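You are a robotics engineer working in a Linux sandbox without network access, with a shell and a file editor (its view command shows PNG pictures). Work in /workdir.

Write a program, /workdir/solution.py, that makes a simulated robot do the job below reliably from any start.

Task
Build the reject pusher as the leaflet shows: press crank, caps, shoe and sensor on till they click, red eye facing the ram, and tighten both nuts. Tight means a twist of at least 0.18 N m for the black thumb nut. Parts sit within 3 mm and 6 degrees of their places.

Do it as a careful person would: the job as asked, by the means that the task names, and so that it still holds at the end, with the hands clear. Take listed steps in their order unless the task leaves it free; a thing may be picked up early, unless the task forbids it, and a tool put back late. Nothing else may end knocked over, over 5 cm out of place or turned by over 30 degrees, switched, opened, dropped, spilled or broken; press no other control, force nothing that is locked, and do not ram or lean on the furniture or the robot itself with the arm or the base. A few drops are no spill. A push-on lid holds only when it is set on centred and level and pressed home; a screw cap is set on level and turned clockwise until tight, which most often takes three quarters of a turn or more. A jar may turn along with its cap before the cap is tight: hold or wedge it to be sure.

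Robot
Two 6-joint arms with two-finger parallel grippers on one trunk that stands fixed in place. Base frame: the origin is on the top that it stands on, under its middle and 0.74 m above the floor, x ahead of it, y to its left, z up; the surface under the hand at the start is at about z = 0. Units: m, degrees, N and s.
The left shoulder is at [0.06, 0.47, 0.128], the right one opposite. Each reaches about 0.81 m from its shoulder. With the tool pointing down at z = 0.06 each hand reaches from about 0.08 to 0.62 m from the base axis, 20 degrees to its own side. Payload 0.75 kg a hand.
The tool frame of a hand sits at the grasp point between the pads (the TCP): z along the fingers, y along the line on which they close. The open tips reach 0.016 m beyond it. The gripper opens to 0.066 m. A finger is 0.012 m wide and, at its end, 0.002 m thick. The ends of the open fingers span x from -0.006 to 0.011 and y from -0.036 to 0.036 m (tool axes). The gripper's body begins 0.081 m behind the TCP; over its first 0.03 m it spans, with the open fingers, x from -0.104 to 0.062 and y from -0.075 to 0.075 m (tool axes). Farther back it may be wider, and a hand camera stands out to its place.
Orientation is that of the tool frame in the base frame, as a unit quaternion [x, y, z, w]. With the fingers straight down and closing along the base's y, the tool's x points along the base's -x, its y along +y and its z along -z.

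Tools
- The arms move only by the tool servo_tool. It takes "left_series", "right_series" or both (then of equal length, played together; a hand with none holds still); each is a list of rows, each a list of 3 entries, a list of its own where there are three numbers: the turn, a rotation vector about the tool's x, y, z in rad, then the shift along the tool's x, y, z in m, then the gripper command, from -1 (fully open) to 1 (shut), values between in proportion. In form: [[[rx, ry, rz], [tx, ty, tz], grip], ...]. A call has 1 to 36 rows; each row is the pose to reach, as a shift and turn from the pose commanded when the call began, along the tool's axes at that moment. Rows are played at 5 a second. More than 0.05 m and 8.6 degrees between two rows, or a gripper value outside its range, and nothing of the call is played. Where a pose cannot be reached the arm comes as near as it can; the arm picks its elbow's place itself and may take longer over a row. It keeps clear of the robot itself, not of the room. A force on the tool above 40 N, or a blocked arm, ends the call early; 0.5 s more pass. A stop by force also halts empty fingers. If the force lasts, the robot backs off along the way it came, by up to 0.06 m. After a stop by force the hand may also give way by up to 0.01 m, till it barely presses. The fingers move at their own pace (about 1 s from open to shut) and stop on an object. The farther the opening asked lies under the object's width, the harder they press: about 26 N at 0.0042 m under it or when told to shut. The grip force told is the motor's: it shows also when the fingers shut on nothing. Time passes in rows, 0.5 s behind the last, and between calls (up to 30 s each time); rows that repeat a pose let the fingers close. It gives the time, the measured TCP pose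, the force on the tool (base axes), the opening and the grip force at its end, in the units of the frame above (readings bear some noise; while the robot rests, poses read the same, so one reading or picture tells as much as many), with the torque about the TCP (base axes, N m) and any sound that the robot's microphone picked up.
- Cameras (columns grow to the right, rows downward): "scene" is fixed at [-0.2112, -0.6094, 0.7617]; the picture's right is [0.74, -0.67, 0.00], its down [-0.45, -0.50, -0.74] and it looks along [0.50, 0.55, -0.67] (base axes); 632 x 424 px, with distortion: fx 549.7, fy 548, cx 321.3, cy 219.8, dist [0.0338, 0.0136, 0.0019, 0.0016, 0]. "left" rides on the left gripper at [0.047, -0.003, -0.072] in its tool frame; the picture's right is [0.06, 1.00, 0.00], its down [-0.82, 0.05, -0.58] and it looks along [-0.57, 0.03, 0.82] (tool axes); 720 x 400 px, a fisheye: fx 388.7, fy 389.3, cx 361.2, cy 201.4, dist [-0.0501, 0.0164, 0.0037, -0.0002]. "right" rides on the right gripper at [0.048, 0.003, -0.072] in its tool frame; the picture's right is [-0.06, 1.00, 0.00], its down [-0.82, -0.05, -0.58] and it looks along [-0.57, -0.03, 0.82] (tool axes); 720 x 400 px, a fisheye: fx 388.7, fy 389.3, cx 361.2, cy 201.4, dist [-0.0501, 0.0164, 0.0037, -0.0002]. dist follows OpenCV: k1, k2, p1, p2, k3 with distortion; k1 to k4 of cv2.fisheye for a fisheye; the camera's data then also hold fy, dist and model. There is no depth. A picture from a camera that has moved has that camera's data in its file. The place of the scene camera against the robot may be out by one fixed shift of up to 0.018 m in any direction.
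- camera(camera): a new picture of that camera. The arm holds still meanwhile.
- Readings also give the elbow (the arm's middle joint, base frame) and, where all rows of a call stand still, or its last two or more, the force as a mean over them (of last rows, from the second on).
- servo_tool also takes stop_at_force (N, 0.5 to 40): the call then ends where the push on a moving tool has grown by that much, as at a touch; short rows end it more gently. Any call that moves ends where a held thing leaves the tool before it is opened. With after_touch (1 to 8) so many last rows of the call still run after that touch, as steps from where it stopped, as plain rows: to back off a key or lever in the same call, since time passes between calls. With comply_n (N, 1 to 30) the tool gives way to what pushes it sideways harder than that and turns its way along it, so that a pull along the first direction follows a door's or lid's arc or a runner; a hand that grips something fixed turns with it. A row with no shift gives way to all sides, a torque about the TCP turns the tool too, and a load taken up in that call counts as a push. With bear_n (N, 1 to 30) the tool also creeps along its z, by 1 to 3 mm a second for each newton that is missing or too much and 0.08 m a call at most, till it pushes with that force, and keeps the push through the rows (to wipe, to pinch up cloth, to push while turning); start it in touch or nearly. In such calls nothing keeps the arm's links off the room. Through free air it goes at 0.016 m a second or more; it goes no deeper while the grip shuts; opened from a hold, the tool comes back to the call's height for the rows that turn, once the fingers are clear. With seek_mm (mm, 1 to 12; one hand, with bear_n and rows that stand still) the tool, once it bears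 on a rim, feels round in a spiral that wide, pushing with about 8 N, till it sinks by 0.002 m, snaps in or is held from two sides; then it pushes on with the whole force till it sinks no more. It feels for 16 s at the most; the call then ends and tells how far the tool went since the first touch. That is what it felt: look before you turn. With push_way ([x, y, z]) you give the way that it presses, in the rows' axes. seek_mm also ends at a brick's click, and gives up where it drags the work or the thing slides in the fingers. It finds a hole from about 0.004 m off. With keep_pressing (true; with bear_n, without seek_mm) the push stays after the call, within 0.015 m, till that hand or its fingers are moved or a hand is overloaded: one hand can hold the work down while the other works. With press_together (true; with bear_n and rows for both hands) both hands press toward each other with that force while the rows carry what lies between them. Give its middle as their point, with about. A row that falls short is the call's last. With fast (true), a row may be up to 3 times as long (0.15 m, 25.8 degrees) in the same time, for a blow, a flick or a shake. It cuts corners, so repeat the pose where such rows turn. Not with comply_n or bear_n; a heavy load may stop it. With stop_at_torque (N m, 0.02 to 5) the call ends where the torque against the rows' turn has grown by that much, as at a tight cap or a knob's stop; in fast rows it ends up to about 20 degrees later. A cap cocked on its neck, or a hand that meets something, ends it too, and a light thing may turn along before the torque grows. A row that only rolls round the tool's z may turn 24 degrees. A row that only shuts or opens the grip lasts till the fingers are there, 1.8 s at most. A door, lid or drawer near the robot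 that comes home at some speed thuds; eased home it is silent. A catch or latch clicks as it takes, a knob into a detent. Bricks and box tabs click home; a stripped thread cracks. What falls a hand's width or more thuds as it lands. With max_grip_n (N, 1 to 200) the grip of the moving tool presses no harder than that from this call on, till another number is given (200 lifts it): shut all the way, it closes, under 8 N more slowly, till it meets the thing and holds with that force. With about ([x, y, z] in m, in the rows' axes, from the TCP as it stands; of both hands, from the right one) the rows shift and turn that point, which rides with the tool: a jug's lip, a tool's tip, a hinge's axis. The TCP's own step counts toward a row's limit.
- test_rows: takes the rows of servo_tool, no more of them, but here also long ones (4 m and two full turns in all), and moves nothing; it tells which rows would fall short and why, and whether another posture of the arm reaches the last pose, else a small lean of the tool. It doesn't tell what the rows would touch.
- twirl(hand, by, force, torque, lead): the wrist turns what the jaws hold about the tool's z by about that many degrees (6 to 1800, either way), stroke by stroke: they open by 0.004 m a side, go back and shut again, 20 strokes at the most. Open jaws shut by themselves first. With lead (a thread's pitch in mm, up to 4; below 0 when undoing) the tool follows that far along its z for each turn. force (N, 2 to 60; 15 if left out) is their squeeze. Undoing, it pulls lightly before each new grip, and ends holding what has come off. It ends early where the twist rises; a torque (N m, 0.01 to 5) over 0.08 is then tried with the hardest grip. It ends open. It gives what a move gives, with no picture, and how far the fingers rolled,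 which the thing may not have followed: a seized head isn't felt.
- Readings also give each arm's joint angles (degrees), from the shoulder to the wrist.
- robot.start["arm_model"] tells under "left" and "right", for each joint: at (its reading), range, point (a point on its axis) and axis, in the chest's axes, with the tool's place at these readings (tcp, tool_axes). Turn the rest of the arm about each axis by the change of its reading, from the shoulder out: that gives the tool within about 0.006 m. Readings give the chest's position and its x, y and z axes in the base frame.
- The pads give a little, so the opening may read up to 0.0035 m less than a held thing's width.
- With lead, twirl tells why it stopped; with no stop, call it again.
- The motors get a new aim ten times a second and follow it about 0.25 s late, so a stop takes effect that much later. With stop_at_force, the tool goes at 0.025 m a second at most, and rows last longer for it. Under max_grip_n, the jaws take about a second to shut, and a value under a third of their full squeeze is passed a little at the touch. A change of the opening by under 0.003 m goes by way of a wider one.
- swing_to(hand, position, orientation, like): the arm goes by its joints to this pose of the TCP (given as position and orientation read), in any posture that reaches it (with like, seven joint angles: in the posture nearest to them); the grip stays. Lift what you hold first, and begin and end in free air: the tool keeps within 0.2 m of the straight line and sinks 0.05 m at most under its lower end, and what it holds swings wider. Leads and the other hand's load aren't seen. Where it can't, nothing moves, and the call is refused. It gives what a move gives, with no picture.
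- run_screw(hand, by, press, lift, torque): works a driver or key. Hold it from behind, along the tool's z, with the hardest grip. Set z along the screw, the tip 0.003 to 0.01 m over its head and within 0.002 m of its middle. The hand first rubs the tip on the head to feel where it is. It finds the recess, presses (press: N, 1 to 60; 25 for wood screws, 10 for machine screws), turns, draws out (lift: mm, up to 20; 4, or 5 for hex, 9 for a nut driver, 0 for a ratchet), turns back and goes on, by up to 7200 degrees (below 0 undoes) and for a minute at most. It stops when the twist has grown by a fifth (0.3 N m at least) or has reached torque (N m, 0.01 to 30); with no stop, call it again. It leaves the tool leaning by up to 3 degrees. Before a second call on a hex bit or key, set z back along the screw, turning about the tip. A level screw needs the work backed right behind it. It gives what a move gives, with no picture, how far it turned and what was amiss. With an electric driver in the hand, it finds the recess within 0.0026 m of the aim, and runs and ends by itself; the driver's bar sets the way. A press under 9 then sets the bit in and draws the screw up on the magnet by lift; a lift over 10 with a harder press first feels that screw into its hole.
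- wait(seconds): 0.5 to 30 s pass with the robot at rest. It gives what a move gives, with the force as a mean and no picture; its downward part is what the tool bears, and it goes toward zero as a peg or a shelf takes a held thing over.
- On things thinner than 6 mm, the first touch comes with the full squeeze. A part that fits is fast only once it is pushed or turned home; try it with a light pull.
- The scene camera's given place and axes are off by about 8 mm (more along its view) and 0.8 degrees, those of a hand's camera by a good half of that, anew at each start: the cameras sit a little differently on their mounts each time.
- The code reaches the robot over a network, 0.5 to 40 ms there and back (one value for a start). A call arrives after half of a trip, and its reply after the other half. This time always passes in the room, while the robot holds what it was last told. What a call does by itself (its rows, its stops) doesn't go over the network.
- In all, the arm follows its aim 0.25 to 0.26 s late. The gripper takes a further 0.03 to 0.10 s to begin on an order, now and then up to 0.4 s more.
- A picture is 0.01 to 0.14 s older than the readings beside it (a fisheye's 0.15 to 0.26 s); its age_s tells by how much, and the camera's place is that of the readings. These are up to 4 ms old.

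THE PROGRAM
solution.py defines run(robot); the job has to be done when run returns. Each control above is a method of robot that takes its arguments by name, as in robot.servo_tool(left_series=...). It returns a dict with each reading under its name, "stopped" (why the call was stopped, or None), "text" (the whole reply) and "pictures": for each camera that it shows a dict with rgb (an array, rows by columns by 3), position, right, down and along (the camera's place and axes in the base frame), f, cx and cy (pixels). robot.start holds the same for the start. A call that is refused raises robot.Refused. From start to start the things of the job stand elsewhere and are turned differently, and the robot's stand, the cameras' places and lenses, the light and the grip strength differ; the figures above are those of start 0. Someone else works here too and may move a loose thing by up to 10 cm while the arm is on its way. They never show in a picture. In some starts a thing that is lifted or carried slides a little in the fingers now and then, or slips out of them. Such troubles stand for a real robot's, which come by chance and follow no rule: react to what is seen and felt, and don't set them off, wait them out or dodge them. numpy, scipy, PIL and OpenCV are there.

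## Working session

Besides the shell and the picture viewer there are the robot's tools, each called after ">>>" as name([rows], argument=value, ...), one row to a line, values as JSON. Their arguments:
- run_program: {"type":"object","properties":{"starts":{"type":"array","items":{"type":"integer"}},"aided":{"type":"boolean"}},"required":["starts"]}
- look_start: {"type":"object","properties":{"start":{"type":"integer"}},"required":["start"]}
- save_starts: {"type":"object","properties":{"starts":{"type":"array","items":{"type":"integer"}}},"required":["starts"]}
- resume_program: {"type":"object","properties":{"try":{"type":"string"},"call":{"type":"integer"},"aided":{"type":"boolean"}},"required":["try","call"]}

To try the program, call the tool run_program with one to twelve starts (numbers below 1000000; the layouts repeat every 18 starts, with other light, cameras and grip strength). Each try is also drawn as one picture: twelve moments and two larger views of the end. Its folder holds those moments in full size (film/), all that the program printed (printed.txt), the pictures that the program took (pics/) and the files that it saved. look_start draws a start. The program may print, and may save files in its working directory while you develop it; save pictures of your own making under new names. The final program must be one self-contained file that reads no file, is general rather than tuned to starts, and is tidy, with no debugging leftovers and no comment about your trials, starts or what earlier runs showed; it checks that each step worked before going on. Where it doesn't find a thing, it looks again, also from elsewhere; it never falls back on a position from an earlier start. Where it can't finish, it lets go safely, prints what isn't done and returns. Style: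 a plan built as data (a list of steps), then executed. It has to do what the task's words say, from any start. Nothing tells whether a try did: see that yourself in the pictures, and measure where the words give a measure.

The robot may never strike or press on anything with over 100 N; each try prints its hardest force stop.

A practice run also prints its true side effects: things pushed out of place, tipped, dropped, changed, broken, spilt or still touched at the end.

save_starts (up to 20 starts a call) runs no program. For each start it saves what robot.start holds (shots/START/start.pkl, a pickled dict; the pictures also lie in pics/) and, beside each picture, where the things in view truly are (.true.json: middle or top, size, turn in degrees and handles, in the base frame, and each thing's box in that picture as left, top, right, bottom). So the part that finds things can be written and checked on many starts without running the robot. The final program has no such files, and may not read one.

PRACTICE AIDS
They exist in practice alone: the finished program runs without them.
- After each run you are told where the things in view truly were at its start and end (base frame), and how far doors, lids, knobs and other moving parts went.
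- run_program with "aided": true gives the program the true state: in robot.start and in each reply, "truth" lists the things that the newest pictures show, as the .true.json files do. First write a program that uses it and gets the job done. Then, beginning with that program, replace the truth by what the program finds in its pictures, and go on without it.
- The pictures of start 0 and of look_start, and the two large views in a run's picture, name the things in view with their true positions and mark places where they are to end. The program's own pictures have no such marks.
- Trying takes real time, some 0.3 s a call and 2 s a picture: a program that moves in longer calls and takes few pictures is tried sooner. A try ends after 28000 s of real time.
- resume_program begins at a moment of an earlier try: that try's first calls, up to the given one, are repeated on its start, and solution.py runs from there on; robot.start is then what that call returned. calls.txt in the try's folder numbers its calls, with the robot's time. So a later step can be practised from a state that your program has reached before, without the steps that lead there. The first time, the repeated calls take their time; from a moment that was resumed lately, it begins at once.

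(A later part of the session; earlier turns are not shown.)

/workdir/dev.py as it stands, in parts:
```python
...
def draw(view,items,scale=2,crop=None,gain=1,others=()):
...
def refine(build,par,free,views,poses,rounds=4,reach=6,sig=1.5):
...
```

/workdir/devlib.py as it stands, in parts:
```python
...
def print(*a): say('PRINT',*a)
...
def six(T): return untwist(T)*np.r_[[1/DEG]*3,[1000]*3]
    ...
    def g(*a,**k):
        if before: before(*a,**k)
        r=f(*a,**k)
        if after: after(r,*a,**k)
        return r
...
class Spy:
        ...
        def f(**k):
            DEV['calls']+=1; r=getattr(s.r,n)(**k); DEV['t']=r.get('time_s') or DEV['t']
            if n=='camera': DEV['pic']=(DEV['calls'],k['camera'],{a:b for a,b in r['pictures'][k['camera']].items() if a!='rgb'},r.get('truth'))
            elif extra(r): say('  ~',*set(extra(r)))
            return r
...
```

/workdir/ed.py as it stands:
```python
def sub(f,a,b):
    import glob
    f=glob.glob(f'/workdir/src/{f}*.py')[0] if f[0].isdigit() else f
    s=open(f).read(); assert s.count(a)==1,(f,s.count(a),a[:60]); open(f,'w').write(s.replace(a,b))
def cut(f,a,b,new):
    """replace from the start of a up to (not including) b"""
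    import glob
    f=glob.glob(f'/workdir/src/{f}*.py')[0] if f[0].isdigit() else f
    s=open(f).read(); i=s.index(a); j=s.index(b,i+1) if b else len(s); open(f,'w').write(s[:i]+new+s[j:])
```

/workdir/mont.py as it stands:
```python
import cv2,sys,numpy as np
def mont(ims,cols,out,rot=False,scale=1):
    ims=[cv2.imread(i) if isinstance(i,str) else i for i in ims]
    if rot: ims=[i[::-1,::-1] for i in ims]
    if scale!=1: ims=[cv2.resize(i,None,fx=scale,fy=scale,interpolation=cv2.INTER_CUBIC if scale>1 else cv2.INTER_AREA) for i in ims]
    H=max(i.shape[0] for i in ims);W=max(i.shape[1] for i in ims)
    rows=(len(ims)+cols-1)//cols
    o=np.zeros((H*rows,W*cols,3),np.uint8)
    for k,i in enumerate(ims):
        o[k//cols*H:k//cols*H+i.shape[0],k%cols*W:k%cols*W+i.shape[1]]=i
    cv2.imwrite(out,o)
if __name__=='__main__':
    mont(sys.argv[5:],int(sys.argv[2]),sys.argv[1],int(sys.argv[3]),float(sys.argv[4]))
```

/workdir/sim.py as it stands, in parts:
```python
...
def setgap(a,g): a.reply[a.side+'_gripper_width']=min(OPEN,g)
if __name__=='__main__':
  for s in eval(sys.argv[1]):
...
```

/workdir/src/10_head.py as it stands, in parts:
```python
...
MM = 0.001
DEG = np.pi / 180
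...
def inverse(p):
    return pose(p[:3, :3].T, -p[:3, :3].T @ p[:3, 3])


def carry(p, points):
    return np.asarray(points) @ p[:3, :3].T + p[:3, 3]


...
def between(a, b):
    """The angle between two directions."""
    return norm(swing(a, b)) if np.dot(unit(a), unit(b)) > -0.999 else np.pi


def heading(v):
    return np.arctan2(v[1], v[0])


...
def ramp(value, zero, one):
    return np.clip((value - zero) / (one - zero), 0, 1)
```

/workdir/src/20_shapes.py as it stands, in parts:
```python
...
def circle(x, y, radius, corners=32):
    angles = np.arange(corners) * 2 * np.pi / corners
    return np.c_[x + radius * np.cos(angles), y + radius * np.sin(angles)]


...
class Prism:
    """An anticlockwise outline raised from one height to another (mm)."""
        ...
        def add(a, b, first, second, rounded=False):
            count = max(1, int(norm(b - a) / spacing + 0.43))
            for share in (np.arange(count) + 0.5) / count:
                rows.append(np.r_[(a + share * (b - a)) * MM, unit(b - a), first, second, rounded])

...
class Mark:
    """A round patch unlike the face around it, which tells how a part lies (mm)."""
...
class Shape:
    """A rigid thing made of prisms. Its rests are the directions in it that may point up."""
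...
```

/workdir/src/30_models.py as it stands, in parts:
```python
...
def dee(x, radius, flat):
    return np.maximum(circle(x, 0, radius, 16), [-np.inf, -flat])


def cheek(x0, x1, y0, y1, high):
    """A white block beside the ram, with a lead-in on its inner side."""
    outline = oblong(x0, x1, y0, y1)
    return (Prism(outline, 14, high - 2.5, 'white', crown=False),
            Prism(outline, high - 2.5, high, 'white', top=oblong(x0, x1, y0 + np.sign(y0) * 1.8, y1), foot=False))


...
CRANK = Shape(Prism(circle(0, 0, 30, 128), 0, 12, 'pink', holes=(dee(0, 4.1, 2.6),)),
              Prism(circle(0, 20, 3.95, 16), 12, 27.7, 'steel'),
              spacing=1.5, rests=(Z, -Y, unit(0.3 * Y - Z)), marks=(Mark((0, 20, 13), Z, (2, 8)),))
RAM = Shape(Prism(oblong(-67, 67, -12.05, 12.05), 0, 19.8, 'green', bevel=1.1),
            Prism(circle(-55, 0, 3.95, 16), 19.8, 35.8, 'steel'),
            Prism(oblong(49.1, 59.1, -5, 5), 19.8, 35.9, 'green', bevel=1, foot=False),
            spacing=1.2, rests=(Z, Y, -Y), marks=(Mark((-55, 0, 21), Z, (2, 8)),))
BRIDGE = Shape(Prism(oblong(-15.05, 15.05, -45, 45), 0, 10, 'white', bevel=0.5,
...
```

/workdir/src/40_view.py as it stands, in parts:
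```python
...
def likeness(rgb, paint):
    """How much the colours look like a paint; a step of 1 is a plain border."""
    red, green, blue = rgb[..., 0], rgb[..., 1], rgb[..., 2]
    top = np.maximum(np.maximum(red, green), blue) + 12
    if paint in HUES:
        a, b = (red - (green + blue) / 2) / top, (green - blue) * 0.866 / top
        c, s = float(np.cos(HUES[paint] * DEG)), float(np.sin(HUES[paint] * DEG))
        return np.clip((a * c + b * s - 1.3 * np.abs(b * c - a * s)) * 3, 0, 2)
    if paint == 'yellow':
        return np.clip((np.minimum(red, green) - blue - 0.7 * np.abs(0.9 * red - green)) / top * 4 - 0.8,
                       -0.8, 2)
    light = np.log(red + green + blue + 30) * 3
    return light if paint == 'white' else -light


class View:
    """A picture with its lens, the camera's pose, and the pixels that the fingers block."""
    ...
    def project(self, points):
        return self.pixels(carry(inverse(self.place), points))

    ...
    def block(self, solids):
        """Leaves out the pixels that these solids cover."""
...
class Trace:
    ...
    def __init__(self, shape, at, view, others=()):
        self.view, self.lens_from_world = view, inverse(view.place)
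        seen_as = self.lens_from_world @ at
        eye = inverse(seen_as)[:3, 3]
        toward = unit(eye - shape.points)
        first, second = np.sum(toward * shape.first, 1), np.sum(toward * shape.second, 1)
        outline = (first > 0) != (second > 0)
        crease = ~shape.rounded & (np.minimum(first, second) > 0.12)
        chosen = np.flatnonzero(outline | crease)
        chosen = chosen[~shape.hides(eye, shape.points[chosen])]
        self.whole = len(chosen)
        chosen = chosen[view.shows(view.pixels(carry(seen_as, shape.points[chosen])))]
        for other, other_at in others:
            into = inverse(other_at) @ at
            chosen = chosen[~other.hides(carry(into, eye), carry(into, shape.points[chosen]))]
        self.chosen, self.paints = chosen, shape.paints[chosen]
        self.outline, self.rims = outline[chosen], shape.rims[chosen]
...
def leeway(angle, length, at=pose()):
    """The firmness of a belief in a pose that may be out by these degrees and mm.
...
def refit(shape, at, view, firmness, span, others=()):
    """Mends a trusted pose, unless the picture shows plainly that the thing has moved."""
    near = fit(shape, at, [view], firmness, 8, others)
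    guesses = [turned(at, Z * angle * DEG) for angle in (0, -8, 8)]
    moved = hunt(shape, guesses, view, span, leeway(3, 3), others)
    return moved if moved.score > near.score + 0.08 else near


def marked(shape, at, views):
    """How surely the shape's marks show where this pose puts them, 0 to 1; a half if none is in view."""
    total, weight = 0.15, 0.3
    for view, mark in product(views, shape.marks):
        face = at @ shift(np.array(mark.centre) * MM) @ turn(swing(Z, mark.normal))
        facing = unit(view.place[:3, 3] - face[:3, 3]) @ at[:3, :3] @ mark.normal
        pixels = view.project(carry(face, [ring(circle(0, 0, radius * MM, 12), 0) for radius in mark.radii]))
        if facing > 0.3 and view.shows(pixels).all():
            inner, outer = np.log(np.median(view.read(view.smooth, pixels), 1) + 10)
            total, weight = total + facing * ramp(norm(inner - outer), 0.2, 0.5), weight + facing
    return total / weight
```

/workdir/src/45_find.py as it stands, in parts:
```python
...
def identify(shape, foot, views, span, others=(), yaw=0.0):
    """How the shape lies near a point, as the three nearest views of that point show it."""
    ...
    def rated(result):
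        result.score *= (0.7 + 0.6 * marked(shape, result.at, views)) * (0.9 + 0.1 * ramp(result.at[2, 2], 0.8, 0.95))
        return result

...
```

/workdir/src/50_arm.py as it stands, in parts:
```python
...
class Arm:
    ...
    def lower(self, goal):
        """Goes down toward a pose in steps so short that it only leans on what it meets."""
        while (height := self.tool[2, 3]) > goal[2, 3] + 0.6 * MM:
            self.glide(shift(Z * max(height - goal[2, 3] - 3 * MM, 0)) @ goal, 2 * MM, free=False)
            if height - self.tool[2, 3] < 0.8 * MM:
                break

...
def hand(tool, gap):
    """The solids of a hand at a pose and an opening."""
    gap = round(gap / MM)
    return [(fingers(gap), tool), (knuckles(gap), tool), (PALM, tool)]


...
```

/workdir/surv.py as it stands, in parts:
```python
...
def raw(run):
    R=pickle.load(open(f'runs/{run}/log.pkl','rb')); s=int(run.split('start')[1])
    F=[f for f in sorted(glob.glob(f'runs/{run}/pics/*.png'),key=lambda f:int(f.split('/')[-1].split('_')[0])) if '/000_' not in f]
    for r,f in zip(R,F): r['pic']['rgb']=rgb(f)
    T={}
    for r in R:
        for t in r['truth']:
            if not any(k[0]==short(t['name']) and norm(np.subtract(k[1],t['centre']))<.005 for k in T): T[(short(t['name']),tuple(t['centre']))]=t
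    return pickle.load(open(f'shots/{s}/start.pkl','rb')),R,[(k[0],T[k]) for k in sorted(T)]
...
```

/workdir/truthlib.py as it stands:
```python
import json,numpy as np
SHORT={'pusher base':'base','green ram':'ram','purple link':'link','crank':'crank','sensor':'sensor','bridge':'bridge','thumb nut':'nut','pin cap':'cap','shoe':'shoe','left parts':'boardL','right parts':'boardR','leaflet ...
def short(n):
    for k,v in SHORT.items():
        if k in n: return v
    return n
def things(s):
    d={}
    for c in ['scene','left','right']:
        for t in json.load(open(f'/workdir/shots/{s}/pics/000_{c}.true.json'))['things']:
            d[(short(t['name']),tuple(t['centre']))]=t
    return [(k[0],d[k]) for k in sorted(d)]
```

```bash
cd /workdir && tail -n +71 runs/017_start0/log.txt | cut -c1-170; cat runs/017_start10/log.txt | tail -n 22| cut -c1-220;  cat runs/017_start11/log.txt | tail -n 22| cut -c1-220
```

```text
[223|433s|p68]     refit BRIDGE 0.91 n213 [ 0.   0.  -0.1  0.3 -0.2  0. ]
[228|438s|p69]     refit BRIDGE 0.78 n223 [ 0.   0.  -0.  -0.1  0.4  0.4]
[232|443s|p70]     refit BRIDGE 0.74 n194 [ 0.3 -0.  -0.2  0.3  0.1  0.1]
[232|443s|p70]   held [ 0.  -0.3  0.2  0.1 -0.3 -0.4] gap 0.0289 26.3
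[234|448s|p71]     refit BRIDGE 0.66 n192 [ 0.   0.   0.  -0.1  0.4 -0.1]
[234|448s|p71]     refit BASE 0.68 n283 [ 0.1 -0.1  0.1  0.1 -0.7  0.8]
[240|454s|p72]     refit BRIDGE 0.66 n193 [-0.  -0.  -0.  -0.  -0.1  0.1]
[240|454s|p72]     refit BASE 0.66 n216 [-0.  -0.  -0.   0.  -0.3 -0.1]
[243|458s|p72]   lower from [-0.1  0.1 22. ]
[252|471s|p72]   lowered; left [0.4 0.1 1.6] F [3.4, 8.3, 10.6]
[258|479s|p73]     refit BASE 0.62 n372 [-0.3  0.1 -0.   0.1  0.   0. ]
[258|479s|p73]     is_seated BRIDGE 0.90 n175 [ 0.   0.1  0.2  0.3 -0.1 -0.2]
[258|479s|p73] STEP first nut cpu 88
[264|492s|p76]   identify NUT 0.85 marks 0.50 tilt 0 yaw -167 [ 438.1 -316.2    6.3] foot -1.3 3
[264|492s|p76]  pick right w26 open46 lean0 cost0.0 q [ 22.1  20.4 103.9   0.   55.7  24.4] -> seat [ 61.3  32.7  70.6   0.5  76.9 -46. ]
[266|500s|p77]     refit NUT 0.70 n149 [ 0.   0.   0.  -0.2  0.1  0.1]
[270|504s|p78]     refit NUT 0.70 n149 [-0.2  0.5  0.2  0.3 -0.3  1.1]
[278|513s|p79]     refit NUT 0.81 n119 [ 0.   0.   0.  -0.   0.1 -0.2]
[278|513s|p79]   held [ 0.   0.  -0.   0.6 -0.1  0.9] gap 0.025 26.1
[280|520s|p80]     refit NUT 0.64 n119 [ 0.  -0.   0.  -0.1  0.  -0.2]
[280|520s|p80]     refit BASE 0.67 n296 [ 0.2 -0.  -0.   0.2  0.4 -1. ]
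[282|522s|p81]     refit NUT 0.74 n119 [ 0. -0.  0. -0.  0. -0.]
[282|522s|p81]     refit BASE 0.66 n297 [ 0.2 -0.  -0.   0.1  0.2  0.3]
[283|522s|p82]     refit NUT 0.76 n119 [ 0. -0.  0.  0.  0.  0.]
[283|522s|p82]     refit BASE 0.69 n281 [ 0.  -0.   0.  -0.1  0.   0.1]
[287|527s|p82]   lower from [-0.  -0.2 12.4]
[289|530s|p82]   lowered; left [0.  0.1 8.1] F [-2.3, -4.8, 8.3]
[290|531s|p82]   push 3 z 86.5 [1.7, 3.0, 11.9]
[292|535s|p82]     roll 161 False [300.4 -27.9  86. ] [-6.0, -12.3, 4.5] 0.04 0.0252
[297|547s|p82]     roll 161 False [299.3 -27.5  86.7] [-0.3, -0.9, -3.5] 0.0 0.0252
[303|559s|p82]     roll 161 False [299.5 -27.9  85.4] [6.0, 11.9, 0.3] 0.05 0.025
[308|571s|p82]     roll 161 False [299.4 -28.3  82.2] [-2.0, -4.7, 5.9] 0.05 0.0237
[314|585s|p82]     roll 161 False [299.1 -28.8  81.1] [5.6, 12.3, 0.2] 0.04 0.0237
[320|598s|p82]     roll 161 False [299.4 -27.   83.6] [1.2, 2.8, -2.1] 0.08 0.0237
[325|610s|p82]     roll 161 False [301.4 -25.4  78.6] [-6.7, -12.2, 0.0] 0.07 0.0237
[332|622s|p82]   ~ stopped in row 6 (right hand): the torque grew by the amount asked; the commanded pose is now the measured one
[332|622s|p82]     roll -85 True [310.4 -32.1  80.6] [7.8, 7.3, 1.2] -0.07 0.0211
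[339|631s|p82]     roll -155 False [301.8 -26.8  88. ] [2.4, -0.1, 5.3] 0.13 0.0247
[340|632s|p82]     roll -151 False [301.7 -26.9  87.9] [1.4, 0.2, 4.5] 0.05 0.0242
[341|633s|p82]     roll -147 False [301.7 -26.9  87.8] [1.7, -1.2, 2.3] -0.08 0.0237
[342|634s|p82]     roll -143 False [301.8 -26.9  87.8] [0.8, -1.7, 3.9] 0.0 0.0234
[343|635s|p82]     roll -140 False [301.7 -26.8  87.7] [2.1, -1.0, 3.8] 0.2 0.0231
[344|636s|p82]     roll -136 False [301.6 -26.7  87.7] [-0.7, -7.0, 3.3] 0.29 0.0231
[345|637s|p82]     roll -132 False [301.6 -26.7  87.7] [2.6, -1.6, 3.8] 0.35 0.0231
[346|638s|p82]     roll -129 False [301.6 -26.6  87.6] [4.4, 3.5, 5.6] 0.45 0.0231
[347|638s|p82]     roll -125 False [301.7 -26.6  87.6] [3.7, 2.3, 5.2] 0.45 0.0234
[348|639s|p82]     roll -121 False [301.7 -26.5  87.6] [-2.5, -7.3, 2.7] 0.47 0.0234
[354|647s|p83]     refit BASE 0.75 n484 [ 0.2 -0.2  0.2 -1.1  2.5  0. ]
[354|647s|p83]     is_seated NUT 0.70 n142 [-0.1  0.  -0.   0.1 -0.2 -0.3]
[354|647s|p83] STEP second nut cpu 93
[361|667s|p86]   identify NUT 0.82 marks 0.50 tilt 0 yaw -169 [ 330.6 -421.6    6.4] foot -1.2 3
[361|667s|p86]  pick right w26 open46 lean0 cost0.0 q [ 10.1  -0.1 134.1   0.   46.   -1.3] -> seat [67.7 27.3 79.7 -0.1 73.1  5.5]
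[364|678s|p87]     refit NUT 0.74 n156 [ 0.   0.   0.7 -0.4 -0.1  0.2]
[373|688s|p88]     refit NUT 0.81 n156 [ 0.2  0.5  0.6  0.3 -0.   1.1]
[381|697s|p89]     refit NUT 0.79 n110 [-0.  -0.   0.  -0.4  0.2 -0. ]
[381|697s|p89]   held [-0.   0.2 -0.  -0.6 -0.2 -0.6] gap 0.0237 25.6
[383|702s|p90]     refit NUT 0.66 n112 [ 0.  -0.1  0.  -0.1  0.  -0.1]
[383|702s|p90]     refit BASE 0.54 n350 [-0.5  0.5 -0.1 -0.  -0.8  0.6]
[396|716s|p91]     refit NUT 0.69 n110 [-0.  -0.1  0.   0.1 -0.   0. ]
[396|716s|p91]     refit BASE 0.56 n341 [ 0.1 -0.2  0.1  0.4 -0.  -0. ]
[398|719s|p91]   lower from [-0.2 -0.2 12. ]
[401|723s|p91]   lowered; left [-0.3  0.3  7.3] F [-1.9, -4.2, 8.4]
[402|725s|p91]   push 3 z 85.2 [0.4, 4.5, 14.1]
[404|729s|p91]     roll 160 False [240.6 -28.1  84.5] [-0.5, -0.4, 4.5] 0.03 0.0234
[410|742s|p91]     roll 160 False [240.4 -29.4  83.3] [2.3, 6.7, 9.0] 0.06 0.0237
[416|756s|p91]     roll 160 False [240.7 -28.5  82.9] [-5.9, -13.0, -0.8] 0.05 0.0237
[421|768s|p91]     roll 161 False [239.5 -29.4  83.9] [0.6, -1.9, -5.2] 0.1 0.0237
[426|779s|p91]     roll 160 False [239.8 -28.2  80. ] [-6.9, -14.5, -1.2] 0.04 0.0237
[431|791s|p91]     roll 160 False [239.3 -29.4  81.8] [2.3, 5.2, -1.9] 0.0 0.0237
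[437|806s|p91]     roll 160 False [239.8 -30.2  80. ] [5.7, 14.6, -1.0] 0.07 0.0237
[444|818s|p91]   ~ stopped in row 8 (right hand): the torque grew by the amount asked; the commanded pose is now the measured one
[444|818s|p91]     roll -10 True [239.8 -32.8  77.8] [2.1, 4.8, 2.5] -0.05 0.0244
[451|828s|p91]     roll -156 False [243. -29.  82.] [1.9, 5.2, -2.2] 0.23 0.0231
[452|828s|p91]     roll -152 False [242.8 -29.3  82.1] [1.3, 5.3, -1.0] 0.23 0.0231
[453|829s|p91]     roll -148 False [243.2 -29.1  82.1] [8.1, 19.4, 0.7] 0.27 0.0231
[454|830s|p91]     roll -144 False [243.  -29.4  82.2] [0.6, 2.3, -1.8] 0.29 0.0231
[455|831s|p91]     roll -140 False [243.2 -29.8  82.2] [1.1, 1.9, -2.7] 0.28 0.0231
[456|832s|p91]     roll -136 False [243.6 -29.6  82.2] [0.2, 0.7, -2.9] 0.33 0.0231
[457|833s|p91]     roll -132 False [243.7 -29.8  82.1] [0.5, 0.0, -3.1] 0.23 0.0231
[458|834s|p91]     roll -128 False [243.4 -29.8  82.1] [0.9, -1.1, -4.6] 0.33 0.0229
[459|835s|p91]     roll -124 False [243.3 -30.1  82.2] [1.0, 0.4, -4.0] 0.37 0.0229
[460|836s|p91]     roll -121 False [243.3 -30.3  82.2] [3.6, 7.8, 0.1] 0.43 0.0229
[461|837s|p91]     roll -115 False [243.7 -30.8  82.3] [-1.7, -4.5, -4.0] 0.14 0.0218
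[462|838s|p91]     roll -111 False [244.8 -31.2  82.6] [1.8, 2.3, -0.6] 0.12 0.0211
[463|839s|p91]   ~ stopped in row 5 (right hand): the held thing left the tool; the commanded pose is now the measured one
[463|839s|p91] PRINT second nut: stopped in row 5 (right hand): the held thing left the tool; the commanded pose is now the measured one
[536|983s|p123] stock NUT[255   1   3] LINK[302 275  20] CAP[ 162 -265    8] CAP[ 180 -312   12] SHOE[ 353 -284   16] 2 boards; base [-88.9 266.8  38.9]
[542|1026s|p126]   identify NUT 0.15 marks 0.83 tilt 123 yaw 128 [249.5  13.7  27.2] foot 12.3 3
[542|1026s|p126] PRINT second nut: a part is not where it was seen
[615|1165s|p158] stock NUT[252 -48   8] LINK[303 276  19] CAP[ 161 -266    4] CAP[ 181 -312   13] SHOE[ 353 -285   16] 2 boards; base [-88.9 267.1  39.1]
[622|1212s|p161]   identify NUT 0.24 marks 0.50 tilt 65 yaw 65 [250.5 -45.2   4. ] foot -8.7 3
[622|1212s|p161] PRINT second nut: a part is not where it was seen
[695|1352s|p193] stock NUT[254   2   5] LINK[303 275  19] CAP[ 161 -266    5] CAP[ 180 -311   12] SHOE[ 354 -285   16] 2 boards; base [-88.8 266.4  39.4]
[701|1393s|p196]   identify NUT 0.20 marks 0.50 tilt 29 yaw -17 [255.5  17.5   7.3] foot -2.8 3
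[701|1393s|p196] PRINT second nut: a part is not where it was seen
[774|1537s|p228] stock NUT[251 -48   9] LINK[303 275  20] CAP[ 161 -266    4] CAP[ 180 -312   13] SHOE[ 353 -284   16] 2 boards; base [-89.  267.1  38.9]
[781|1584s|p231]   identify NUT 0.22 marks 0.50 tilt 90 yaw 25 [251.8 -54.8  16.5] foot 3.5 3
[781|1584s|p231] PRINT second nut: a part is not where it was seen
[781|1584s|p231] PRINT Not done: second nut, link, crank cap, ram cap, shoe
[782|1589s|p231] END cpu 287
[106|229s|p40]   lower from [-0.4  0.7 11.2]
[109|234s|p40]   ~ heard: snap
[110|235s|p40]   lowered; left [-0.   0.4  3.7] F [-2.0, 5.2, 9.5]
[116|243s|p41]     refit BASE 0.70 n572 [-0.   0.   0.   0.2  0.1 -0. ]
[116|243s|p41]     is_seated SENSOR 0.69 n116 [ 0.   0.1  0.1  0.  -0.1  0.4]
[116|243s|p41] STEP crank cpu 75
[122|258s|p44]   identify CRANK 0.66 marks 0.50 tilt 180 yaw 109 [438.8 372.6  -0.4] foot -14.2 3
[122|258s|p44] PRINT crank: no hand can get at it
[195|401s|p76] stock CRANK[438 372  14] RAM[231 323  26] BRIDGE[  50 -186    4] NUT[ 313 -333   15] NUT[ 222 -329   15] LINK[306 266  18] CAP[ 104 -296    6] CAP[ 366 -188    7] SHOE[ 139 -142   10] 2 boards; base [-97.9
[201|445s|p79]   identify CRANK 0.68 marks 0.50 tilt 180 yaw 99 [438.5 372.4  -0.6] foot -14.4 3
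[201|445s|p79] PRINT crank: no hand can get at it
[274|587s|p111] stock CRANK[439 373  14] RAM[231 323  26] BRIDGE[  50 -186    4] NUT[ 313 -333   15] NUT[ 222 -329   15] LINK[305 266  18] CAP[ 101 -298    2] CAP[ 365 -188    7] SHOE[ 139 -142   10] 2 boards; base [-98.
[280|631s|p114]   identify CRANK 0.64 marks 0.50 tilt 180 yaw 97 [438.3 372.4  -0.6] foot -14.4 3
[280|631s|p114] PRINT crank: no hand can get at it
[353|776s|p146] stock CRANK[438 372  16] RAM[231 322  26] BRIDGE[275 -31  44] NUT[ 313 -333   15] NUT[ 222 -329   15] LINK[306 267  18] CAP[ 102 -297    3] CAP[ 366 -187    7] SHOE[ 139 -142   10] 2 boards; base [-98.  2
[359|820s|p149]   identify CRANK 0.67 marks 0.50 tilt 180 yaw -113 [438.7 372.3  -0.5] foot -14.3 3
[359|820s|p149] PRINT crank: no hand can get at it
[432|964s|p181] stock CRANK[438 372  15] RAM[231 323  26] BRIDGE[  52 -186    5] NUT[ 313 -333   15] NUT[ 222 -329   15] LINK[306 267  17] CAP[ 103 -296    5] CAP[ 366 -187    7] SHOE[ 139 -142   10] 2 boards; base [-97.
[438|1008s|p184]   identify CRANK 0.66 marks 0.50 tilt 180 yaw -103 [438.4 372.   -0.6] foot -14.4 3
[438|1008s|p184] PRINT crank: no hand can get at it
[438|1008s|p184] PRINT Not done: crank, ram, bridge, first nut, second nut, link, crank cap, ram cap, shoe
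[439|1014s|p184] END cpu 307
[99|229s|p39]   ~ heard: snap
[99|229s|p39]   lowered; left [-0.  -0.2  2.6] F [-1.2, -0.8, 10.0]
[100|230s|p39]   ~ heard: pop
[105|236s|p40]     refit BASE 0.66 n636 [-0.2  0.  -0.  -0.2 -0.4 -0. ]
[105|236s|p40]     is_seated SENSOR 0.84 n96 [ 0.1 -0.   0.  -0.1 -0.2 -0. ]
[105|236s|p40] STEP crank cpu 74
[111|251s|p43]   identify CRANK 0.72 marks 0.50 tilt 180 yaw 67 [457.4 324.1  -2.9] foot -16.8 3
[111|251s|p43] PRINT crank: no hand can get at it
[185|395s|p75] stock CRANK[397 262  13] RAM[ 92 218  18] BRIDGE[276 -41  43] NUT[ 251 -227    9] NUT[ 115 -158    7] LINK[307 266  19] CAP[ 285 -422    2] CAP[ 138 -216    6] SHOE[  52 -183    9] 2 boards; base [-84.1 26
[191|439s|p78]   identify CRANK 0.72 marks 0.50 tilt 180 yaw -119 [397.7 260.8  -2.1] foot -15.9 3
[191|439s|p78] PRINT crank: no hand can get at it
[265|582s|p110] stock CRANK[397 262  14] RAM[ 91 219  18] BRIDGE[ 227 -321   13] NUT[ 251 -227   11] NUT[307  51   4] LINK[308 266  19] CAP[ 138 -217    5] CAP[ 285 -421    3] SHOE[  52 -183    8] 2 boards; base [-84.2 2
[271|626s|p113]   identify CRANK 0.75 marks 0.50 tilt 180 yaw 70 [397.8 261.2  -1.9] foot -15.7 3
[271|626s|p113] PRINT crank: no hand can get at it
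[345|771s|p145] stock CRANK[397 262  14] RAM[ 91 219  18] BRIDGE[ 227 -321   14] NUT[ 250 -227   11] NUT[ 115 -158    7] LINK[307 267  19] CAP[ 285 -419    6] CAP[ 138 -217    6] SHOE[  52 -183    9] 2 boards; base [-84.
[351|814s|p148]   identify CRANK 0.76 marks 0.50 tilt 180 yaw 68 [398.2 261.3  -1.7] foot -15.6 3
[351|814s|p148] PRINT crank: no hand can get at it
[425|960s|p180] stock CRANK[397 261  14] RAM[ 91 218  18] BRIDGE[ 227 -321   13] NUT[ 251 -227   11] NUT[ 115 -158    7] LINK[307 266  18] CAP[ 285 -423    0] CAP[ 138 -216    6] SHOE[  51 -183    8] 2 boards; base [-84.
[431|1003s|p183]   identify CRANK 0.76 marks 0.50 tilt 180 yaw 66 [398.1 261.3  -1.7] foot -15.5 3
[431|1003s|p183] PRINT crank: no hand can get at it
[431|1003s|p183] PRINT Not done: crank, ram, bridge, first nut, second nut, link, crank cap, ram cap, shoe
[432|1008s|p183] END cpu 315
```

```bash
cd /workdir && cat > rec.py <<'EOF'
from dev import *
import os
class Run(list):
    def __init__(s,name):
        s.dir=glob.glob(f'/workdir/runs/{name}')[0]; list.__init__(s,pickle.load(open(s.dir+'/log.pkl','rb')))
        s.files=sorted([f for f in glob.glob(s.dir+'/pics/*.png') if not os.path.basename(f).startswith('000')],key=lambda f:int(os.path.basename(f).split('_')[0]))
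    def view(s,i):
        r=s[i]; f=s.files[len(s.files)-len(s)+i] if not os.path.exists(f"{s.dir}/pics/{r['call']:03d}_{r['side']}.png") else f"{s.dir}/pics/{r['call']:03d}_{r['side']}.png"
        v=View({**r['pic'],'rgb':cv2.imread(f)[:,:,::-1]},r['place'],r['gains']); v.block(hand(r['tool'],r['gap'])[:2]); return v
def solids(L): return [(globals()[n],at) for n,at in L]
def tile(v,items,centre,half,out=300,text='',gain=1.1,others=()):
    c=np.clip(v.project(centre),half,v.size-half) if centre is not None else v.size/2
    im=draw(v,items,out/2/half,(c[0]-half,c[1]-half,c[0]+half,c[1]+half),gain,others)[::-1,::-1].copy()
    cv2.putText(im,text,(2,12),0,.45,(0,0,255),1); return im
def show(R,idx,half=100,cols=4,out=300,fits=True):
    ims=[]
    for i in idx:
        r=R[i]; F=[(globals()[f[0]],f[1]) for f in r['fits']]; small=min(F,key=lambda f:f[0].radius) if F else None
        ims.append(tile(R.view(i),F if fits else [],carry(small[1],small[0].middle) if F else None,half,out,f"{i} {r['tag']} "+' '.join(f'{f[2]:.2f}' for f in r['fits'])))
    return ims
if __name__=='__main__':
    R=Run(sys.argv[1])
    if len(sys.argv)==2: print([(i,r['tag']) for i,r in enumerate(R)])
    else:
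        a=[eval(a) for a in sys.argv[3:]]; mont(show(R,eval(sys.argv[2]),*a),a[1] if len(a)>1 else 4,'/workdir/v/a.png')
EOF
ls runs/017_start0 runs/017_start0/pics | head -30; sed -n 96,102p runs/017_start11/calls.txt | cut -c1-400
python - <<'EOF'
from rec import *
mont(show(Run('017_start0'),[42,43,44,47],110)+show(Run('017_start10'),[42,43,44],110)+show(Run('017_start11'),[43],110),4,'v/a.png')
EOF
```

```text
runs/017_start0:
calls.txt
film
film.png
log.pkl
log.txt
pics
printed.txt
solution.py
state_0.pkl
state_113.pkl
state_152.pkl
state_215.pkl
state_258.pkl
state_354.pkl
state_70.pkl

runs/017_start0/pics:
000_left.json
000_left.png
000_right.json
000_right.png
000_scene.json
000_scene.png
001_left.json
001_left.png
003_right.json
003_right.png
007_left.json
007_left.png
96 224.2 s servo_tool
97 225.7 s servo_tool
98 227.3 s servo_tool
99 228.8 s servo_tool
100 230.3 s servo_tool
101 231.2 s servo_tool
102 233.1 s servo_tool
```

View /workdir/v/a.png

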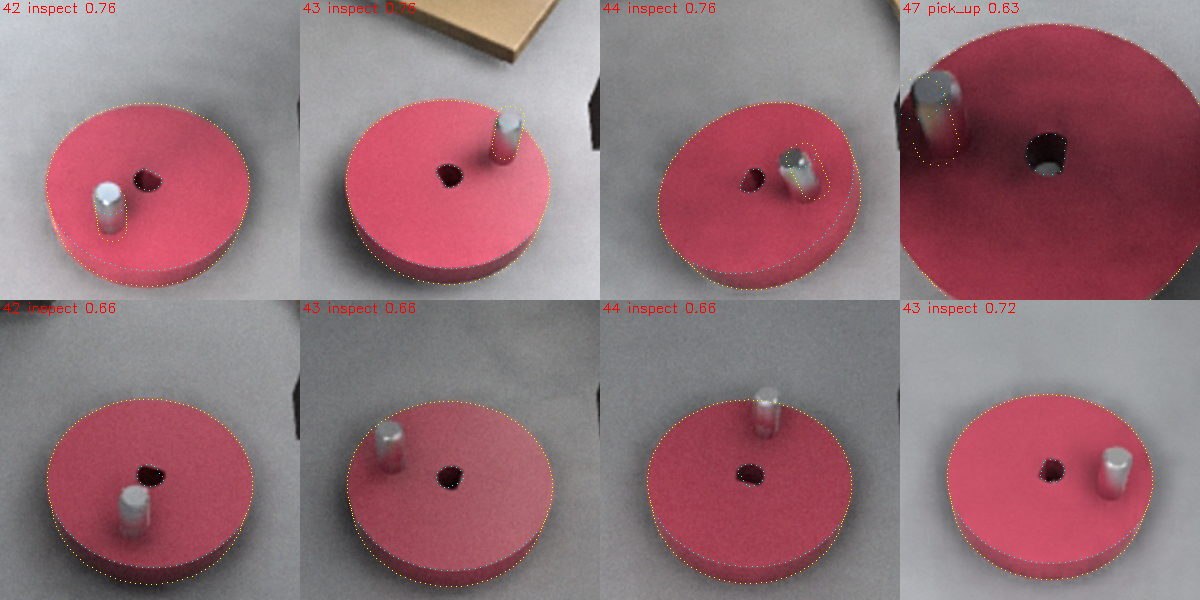

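```bash
cd /workdir && python - <<'EOF'
from ed import *
sub('40',"""    light = np.log(red""","""    if paint == 'grey':
        return 3 * (np.minimum(np.minimum(red, green), blue) + 12) / top
    light = np.log(red""")
sub('30',"""def cheek(""",'''def pin(x, y, low, high):
    """A bright pin, whose lower half mirrors what it stands on."""
    outline = circle(x, y, 3.95, 24)
    return (Prism(outline, low, low + 7, 'mirror', foot=False, crown=False),
            Prism(outline, low + 7, high, 'grey', foot=False, bevel=0.7))


def cheek(''')
sub('30',"""Prism(circle(0, 20, 3.95, 16), 12, 27.7, 'steel'),""","""*pin(0, 20, 12, 28),""")
sub('30',"Mark((0, 20, 13), Z, (2, 8))","Mark((0, 20, 23), Z, (2, 9))")
sub('30',"""Prism(circle(-55, 0, 3.95, 16), 19.8, 35.8, 'steel'),""","""*pin(-55, 0, 20, 36),""")
sub('30',"Mark((-55, 0, 21), Z, (2, 8))","Mark((-55, 0, 30), Z, (2, 9))")
sub('40',"chosen = np.flatnonzero(outline | crease)","chosen = np.flatnonzero((outline | crease) & (shape.paints != 'mirror'))")
sub('40',"""def marked(""","""def marked(""")
sub('45',"""        result.score *= (0.7 + 0.6 * marked(shape, result.at, views)) * (0.9 + 0.1 * ramp(result.at[2, 2], 0.8, 0.95))
""","""        upright = ramp(result.at[2, 2], 0.8, 0.95)
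        sunk = ramp(carry(result.at, shape.points)[:, 2].min(), -6 * MM, -14 * MM)
        result.score *= (0.7 + 0.6 * marked(shape, result.at, views)) * (0.9 + 0.1 * upright) * (1 - 0.5 * sunk)
""")
EOF
cat > idt.py <<'EOF'
# re-run identify on recorded close-ups and compare with the truth
from rec import *
from truthlib import short
def truth_of(R,idx,name,mid):
    T=[t for i in idx for t in (R[i]['truth'] or []) if short(t['name'])==name.lower()]
    return min(T,key=lambda t:norm(t['centre']-mid)) if T else None
def redo(R,i):
    n,foot,idx,others,yaw=R[i]['ident']; V=[R.view(k) for k in idx]; sh=globals()[n]
    f=identify(sh,foot,V,30,solids(others),yaw); mid=carry(f.at,sh.middle)
    return sh,n,V,f,mid,truth_of(R,idx,n,mid)
if __name__=='__main__':
  ims=[]
  for d in sorted(sum([glob.glob('runs/'+p) for p in sys.argv[1].split(',')],[])):
    R=Run(d[5:]); seen=set()
    for i,r in enumerate(R):
        if 'ident' in r and (len(sys.argv)<3 or r['ident'][0] in sys.argv[2]):
            key=(r['ident'][0],*np.round(r['ident'][1][:2]/.02))
            if key in seen: continue
            seen.add(key); t0=time.time(); sh,n,V,f,mid,t=redo(R,i)
            print(d[5:],i,n,f'{f.score:.2f} m{marked(sh,f.at,V):.2f} tilt {between(f.at[:3,2],Z)/DEG:.0f}/{t and t["tilt"]} yaw {heading(f.at[:3,0])/DEG:.1f}/{t and t["yaw"]}',t and (mid-t['centre'])*1000,f'{time.time()-t0:.1f}s')
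            ims+=[tile(v,[(sh,f.at)],mid,int(min(200,30+sh.radius*2600)),200,f'{d[14:]} {i}') for v in V]
  mont(ims,6,'v/a.png')
EOF
python idt.py '017*'
```

```text
017_start0 34 SENSOR 0.88 m0.94 tilt 0/0 yaw 48.0/47.0 [-1.52  0.53  2.01] 2.0s
017_start0 44 CRANK 0.83 m0.66 tilt 0/0 yaw -117.9/-122.0 [-1.44  0.43 -0.23] 1.7s
017_start0 53 RAM 0.21 m0.27 tilt 0/0 yaw 118.0/118.0 [-1.07 -0.11 -1.58] 2.3s
017_start0 67 BRIDGE 1.05 m0.97 tilt 0/0 yaw -14.3/-14.0 [-2.27  1.31  0.33] 1.5s
017_start0 76 NUT 0.55 m0.50 tilt 0/0 yaw -107.1/43.0 [-2.   -0.04 -1.86] 2.1s
017_start0 86 NUT 0.82 m0.50 tilt 0/0 yaw -168.6/-17.0 [-2.42 -0.61 -1.56] 2.2s
017_start0 126 NUT 0.29 m0.50 tilt 61/0 yaw -100.4/-1.0 [ 20.79  21.46 -61.76] 1.7s
017_start0 161 NUT 0.20 m0.50 tilt 65/0 yaw 65.5/-1.0 [ 12.49 -21.24 -61.98] 1.8s
017_start10 34 SENSOR 0.97 m0.96 tilt 0/0 yaw -61.4/-62.0 [ 2.58 -0.96 -0.09] 1.8s
017_start10 44 CRANK 0.81 m0.70 tilt 0/0 yaw -25.4/-28.0 [2.81 1.73 1.58] 1.1s
017_start11 34 SENSOR 0.90 m0.95 tilt 0/0 yaw 83.0/84.0 [ 6.99  1.16 -0.01] 1.5s
017_start11 43 CRANK 0.82 m0.66 tilt 0/0 yaw -124.3/-122.0 [ 4.37 -1.95 -0.92] 1.5s
017_start11 78 CRANK 0.85 m0.69 tilt 0/0 yaw -123.6/-123.0 [ 3.73 -2.16 -0.22] 1.7s
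```

View /workdir/v/a.png

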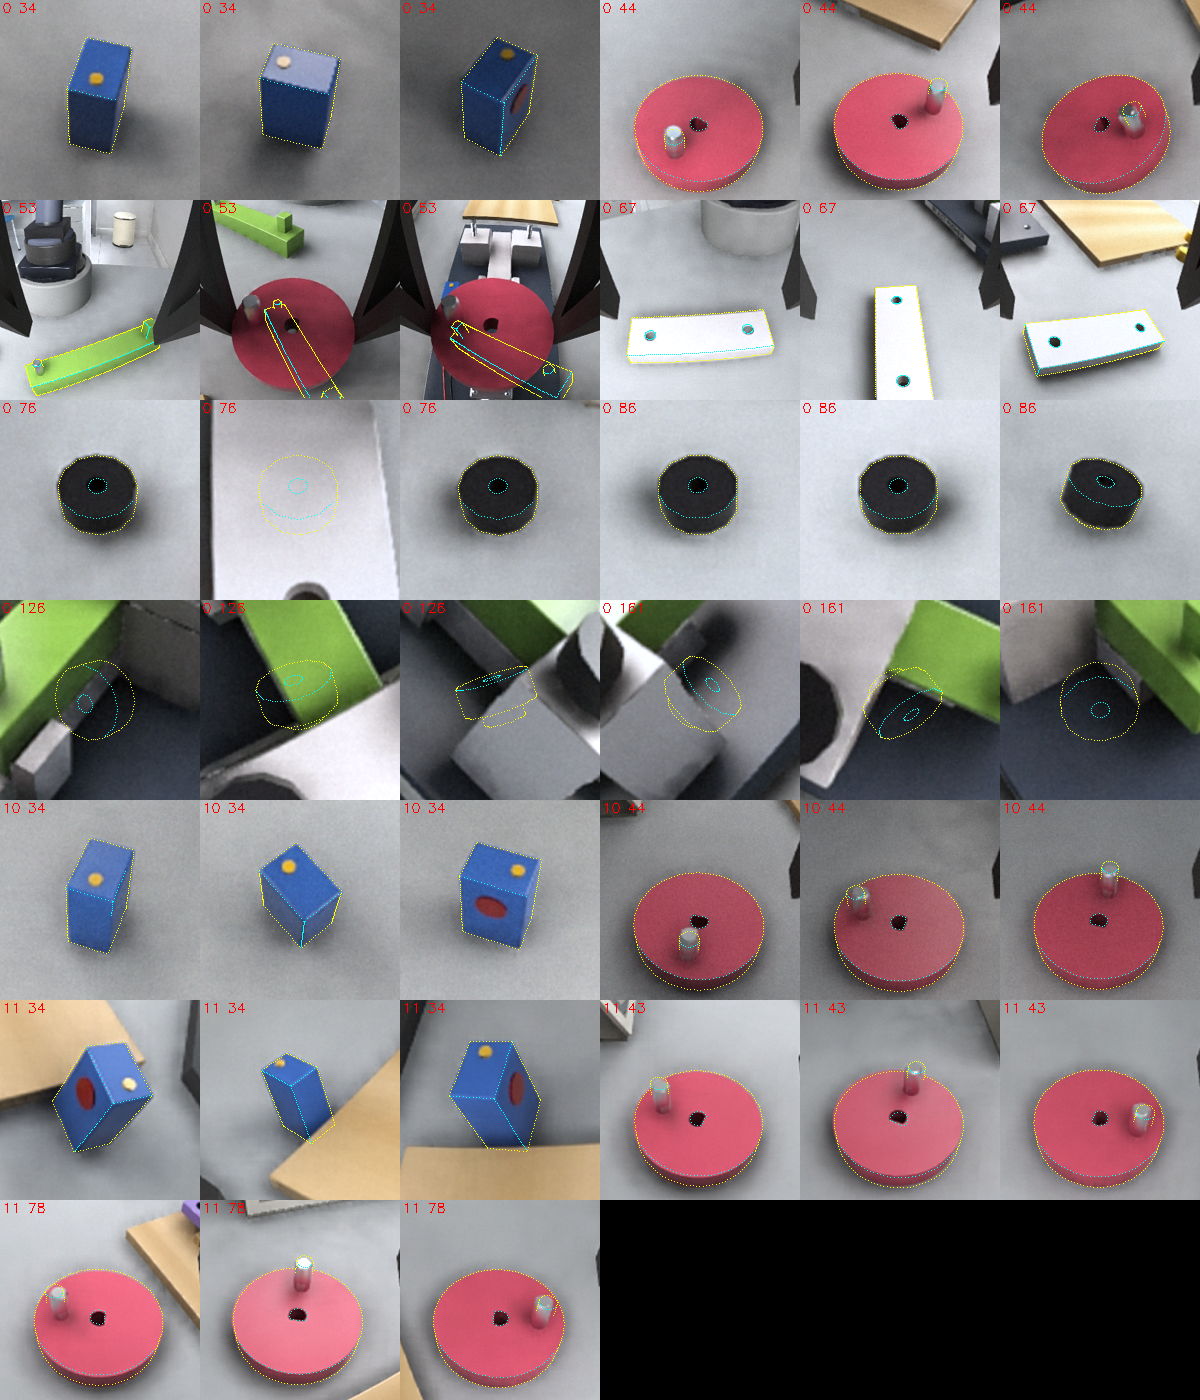

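```bash
cd /workdir && ls runs/017_start0/pics/*.png | wc -l; ls runs/017_start0/pics/*.png | xargs -n1 basename | tr '\n' ' ' | sed 's/.png//g' | cut -c1-1500
```

```text
237
000_left 000_right 000_scene 001_left 003_right 007_left 009_left 012_left 014_left 017_left 019_left 022_left 024_left 027_left 029_left 031_left 034_left 038_right 040_right 043_right 045_right 048_right 050_right 053_right 055_right 058_right 060_right 062_right 065_right 068_right 070_right 073_right 075_right 079_left 082_left 084_left 087_left 090_left 092_left 095_left 097_left 100_left 105_left 109_left 111_left 114_left 136_left 139_left 142_left 145_left 148_left 151_left 156_left 158_left 160_left 180_left 182_left 184_left 187_left 190_right 193_right 202_right 204_right 206_right 209_right 234_right 236_right 238_right 240_right 248_right 250_right 252_right 254_right 257_right 262_right 266_right 268_right 274_right 293_right 296_right 298_right 300_right 302_right 306_right 315_right 317_right 319_right 320_right 395_right 397_right 400_right 403_right 406_right 415_right 423_right 426_right 439_right 518_left 520_left 522_left 524_left 526_left 529_left 531_left 533_left 535_left 537_left 539_left 541_left 544_right 546_right 548_right 550_right 552_right 554_right 556_right 559_right 561_right 563_right 565_right 567_right 569_right 571_right 573_right 575_right 579_left 581_left 583_left 585_left 587_left 590_left 592_left 601_left 603_left 605_left 607_left 609_left 611_left 613_left 615_left 617_left 619_left 621_left 624_left 627_right 629_right 631_right 633_right 635_right 637_right 639_right 641_right 643_right 645_right 647_right 649_right 651_right 6
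```

```bash
cd /workdir && python - <<'EOF'
from ed import *
cut('rec.py',"r=s[i]; f=s.files","        v=View(","r=s[i]; f=s.files[len(s.files)-len(s)+i]\n")
EOF
cat > t.py <<'EOF'
from idt import *
ims=[]
for d,i,more in (('017_start0',44,[46,47,50]),('017_start10',44,[]),('017_start11',43,[])):
    R=Run(d); sh,n,V,f,mid,t=redo(R,i)
    ims+=[tile(v,[(sh,f.at)],carry(f.at,[0,.012,.02]),50,300,f'{d[9:]} {i}') for v in V]
    for k in more:
        v=R.view(k); at=[x for x in R[k]['fits'] if x[0]=='CRANK'][0][1]; g=refit(CRANK,at,v,leeway(.2,.5),30); print(six(inverse(at)@g.at),g.score)
        ims.append(tile(v,[(sh,g.at)],carry(at,[0,.012,.02]),75,300,f'{k}'))
mont(ims,4,'v/a.png')
EOF
python t.py
```

```text
[ 0.05  0.05 -0.01 -0.02 -0.    0.04] 0.6884412690582633
[ 0.09  0.05 -0.   -0.01  0.01  0.02] 0.68212392106699
[ 0.02 -0.   -0.01 -0.16 -0.01  0.5 ] 0.768959782458005
```

View /workdir/v/a.png

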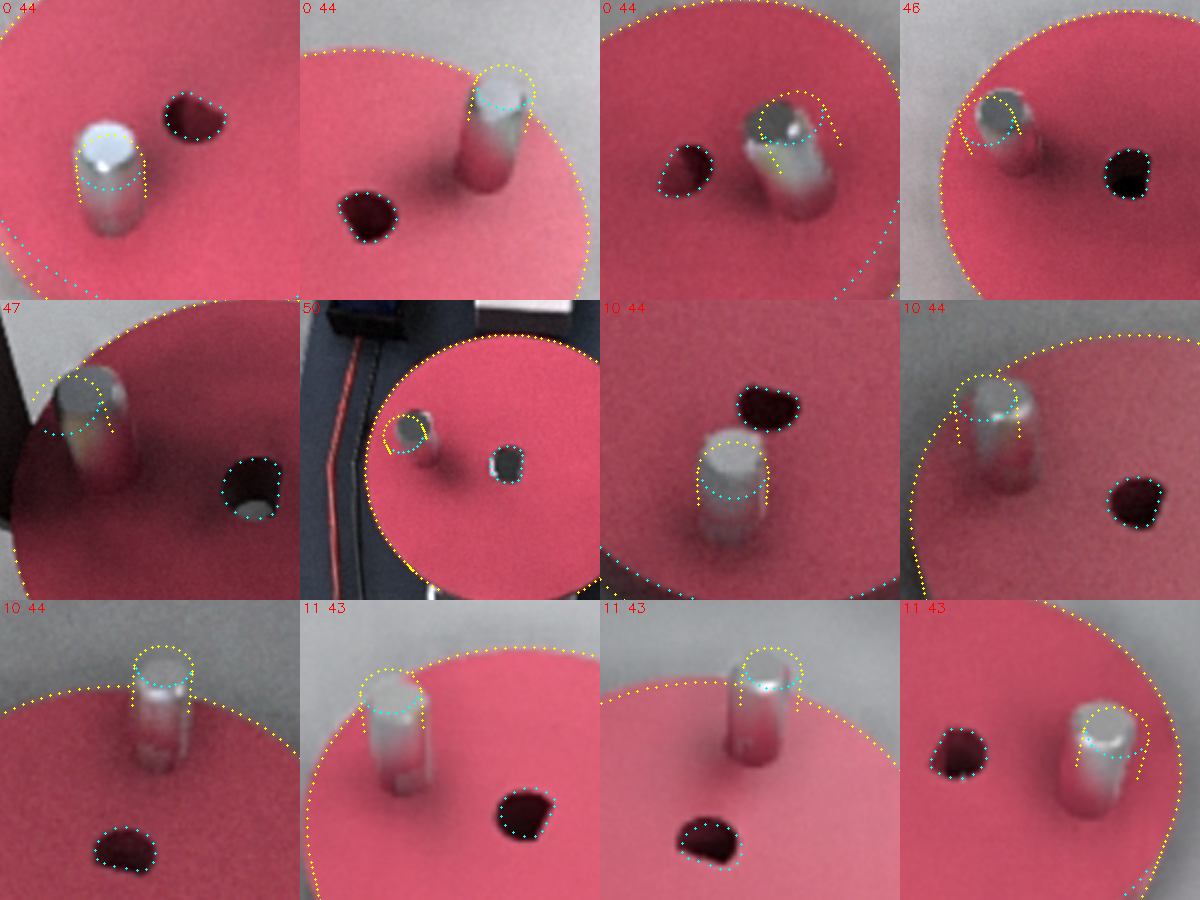

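```bash
cd /workdir && cat > t.py <<'EOF'
from idt import *
def crank(R=30,H=12,py=18.2,px=0,pr=3.9,ph=28,hr=4.1,flat=2.6):
    o=circle(px,py,pr,24)
    return Shape(Prism(circle(0,0,R,128),0,H,'pink',holes=(dee(0,hr,flat),)),Prism(o,12,19,'mirror',foot=False,crown=False),Prism(o,19,ph,'grey',foot=False,bevel=.7),spacing=1.5,rests=(Z,),marks=(Mark((0,18,23),Z,(2,9)),))
CRANK=crank(); import idt; idt.CRANK=CRANK
VV=[];P=[]
for d,i in (('017_start0',44),('017_start10',44),('017_start11',43),('017_start11',78)):
    R=Run(d); sh,n,V,f,mid,t=redo(R,i); VV+=V; P+=[f.at]*3; print(f.score,heading(f.at[:3,0])/DEG,t['yaw'],t['size'])
par=refine(crank,dict(R=30,H=12,py=18.2,px=0,pr=3.9,ph=28,hr=4.1,flat=2.6),['H','py','pr','ph','hr','flat'],VV,P)
R=Run('017_start0'); print({short(t['name']):t['size'] for r in R[:32] for t in r['truth']})
EOF
python t.py
```

```text
0.9031737334956933 -122.17030461399851 -122.0 [0.06, 0.06, 0.028]
0.890861251791353 -26.547879861245676 -28.0 [0.06, 0.06, 0.028]
0.8379712856065756 -123.41600153689589 -122.0 [0.06, 0.06, 0.028]
0.8865928790008789 -123.7774101866563 -123.0 [0.06, 0.06, 0.028]
scores [0.83 0.79 0.81 0.73 0.77 0.76 0.76 0.76 0.87 0.81 0.76 0.86]
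H=11.96(0.09), py=18.11(0.07), pr=3.79(0.03), ph=28.15(0.17), hr=4.10(0.04), flat=2.56(0.07)
{'base': [0.28, 0.12, 0.068], 'ram': [0.134, 0.024, 0.036], 'link': [0.1, 0.018, 0.008], 'bridge': [0.03, 0.09, 0.01], 'crank': [0.06, 0.06, 0.028], 'cap': [0.018, 0.018, 0.013], 'nut': [0.026, 0.026, 0.015], 'shoe': [0.038, 0.052, 0.02], 'sensor': [0.02, 0.014, 0.032], 'boardL': [0.21, 0.17, 0.015], 'boardR': [0.21, 0.17, 0.008], 'leaflet': [0.42, 0.193, 0.265]}
```

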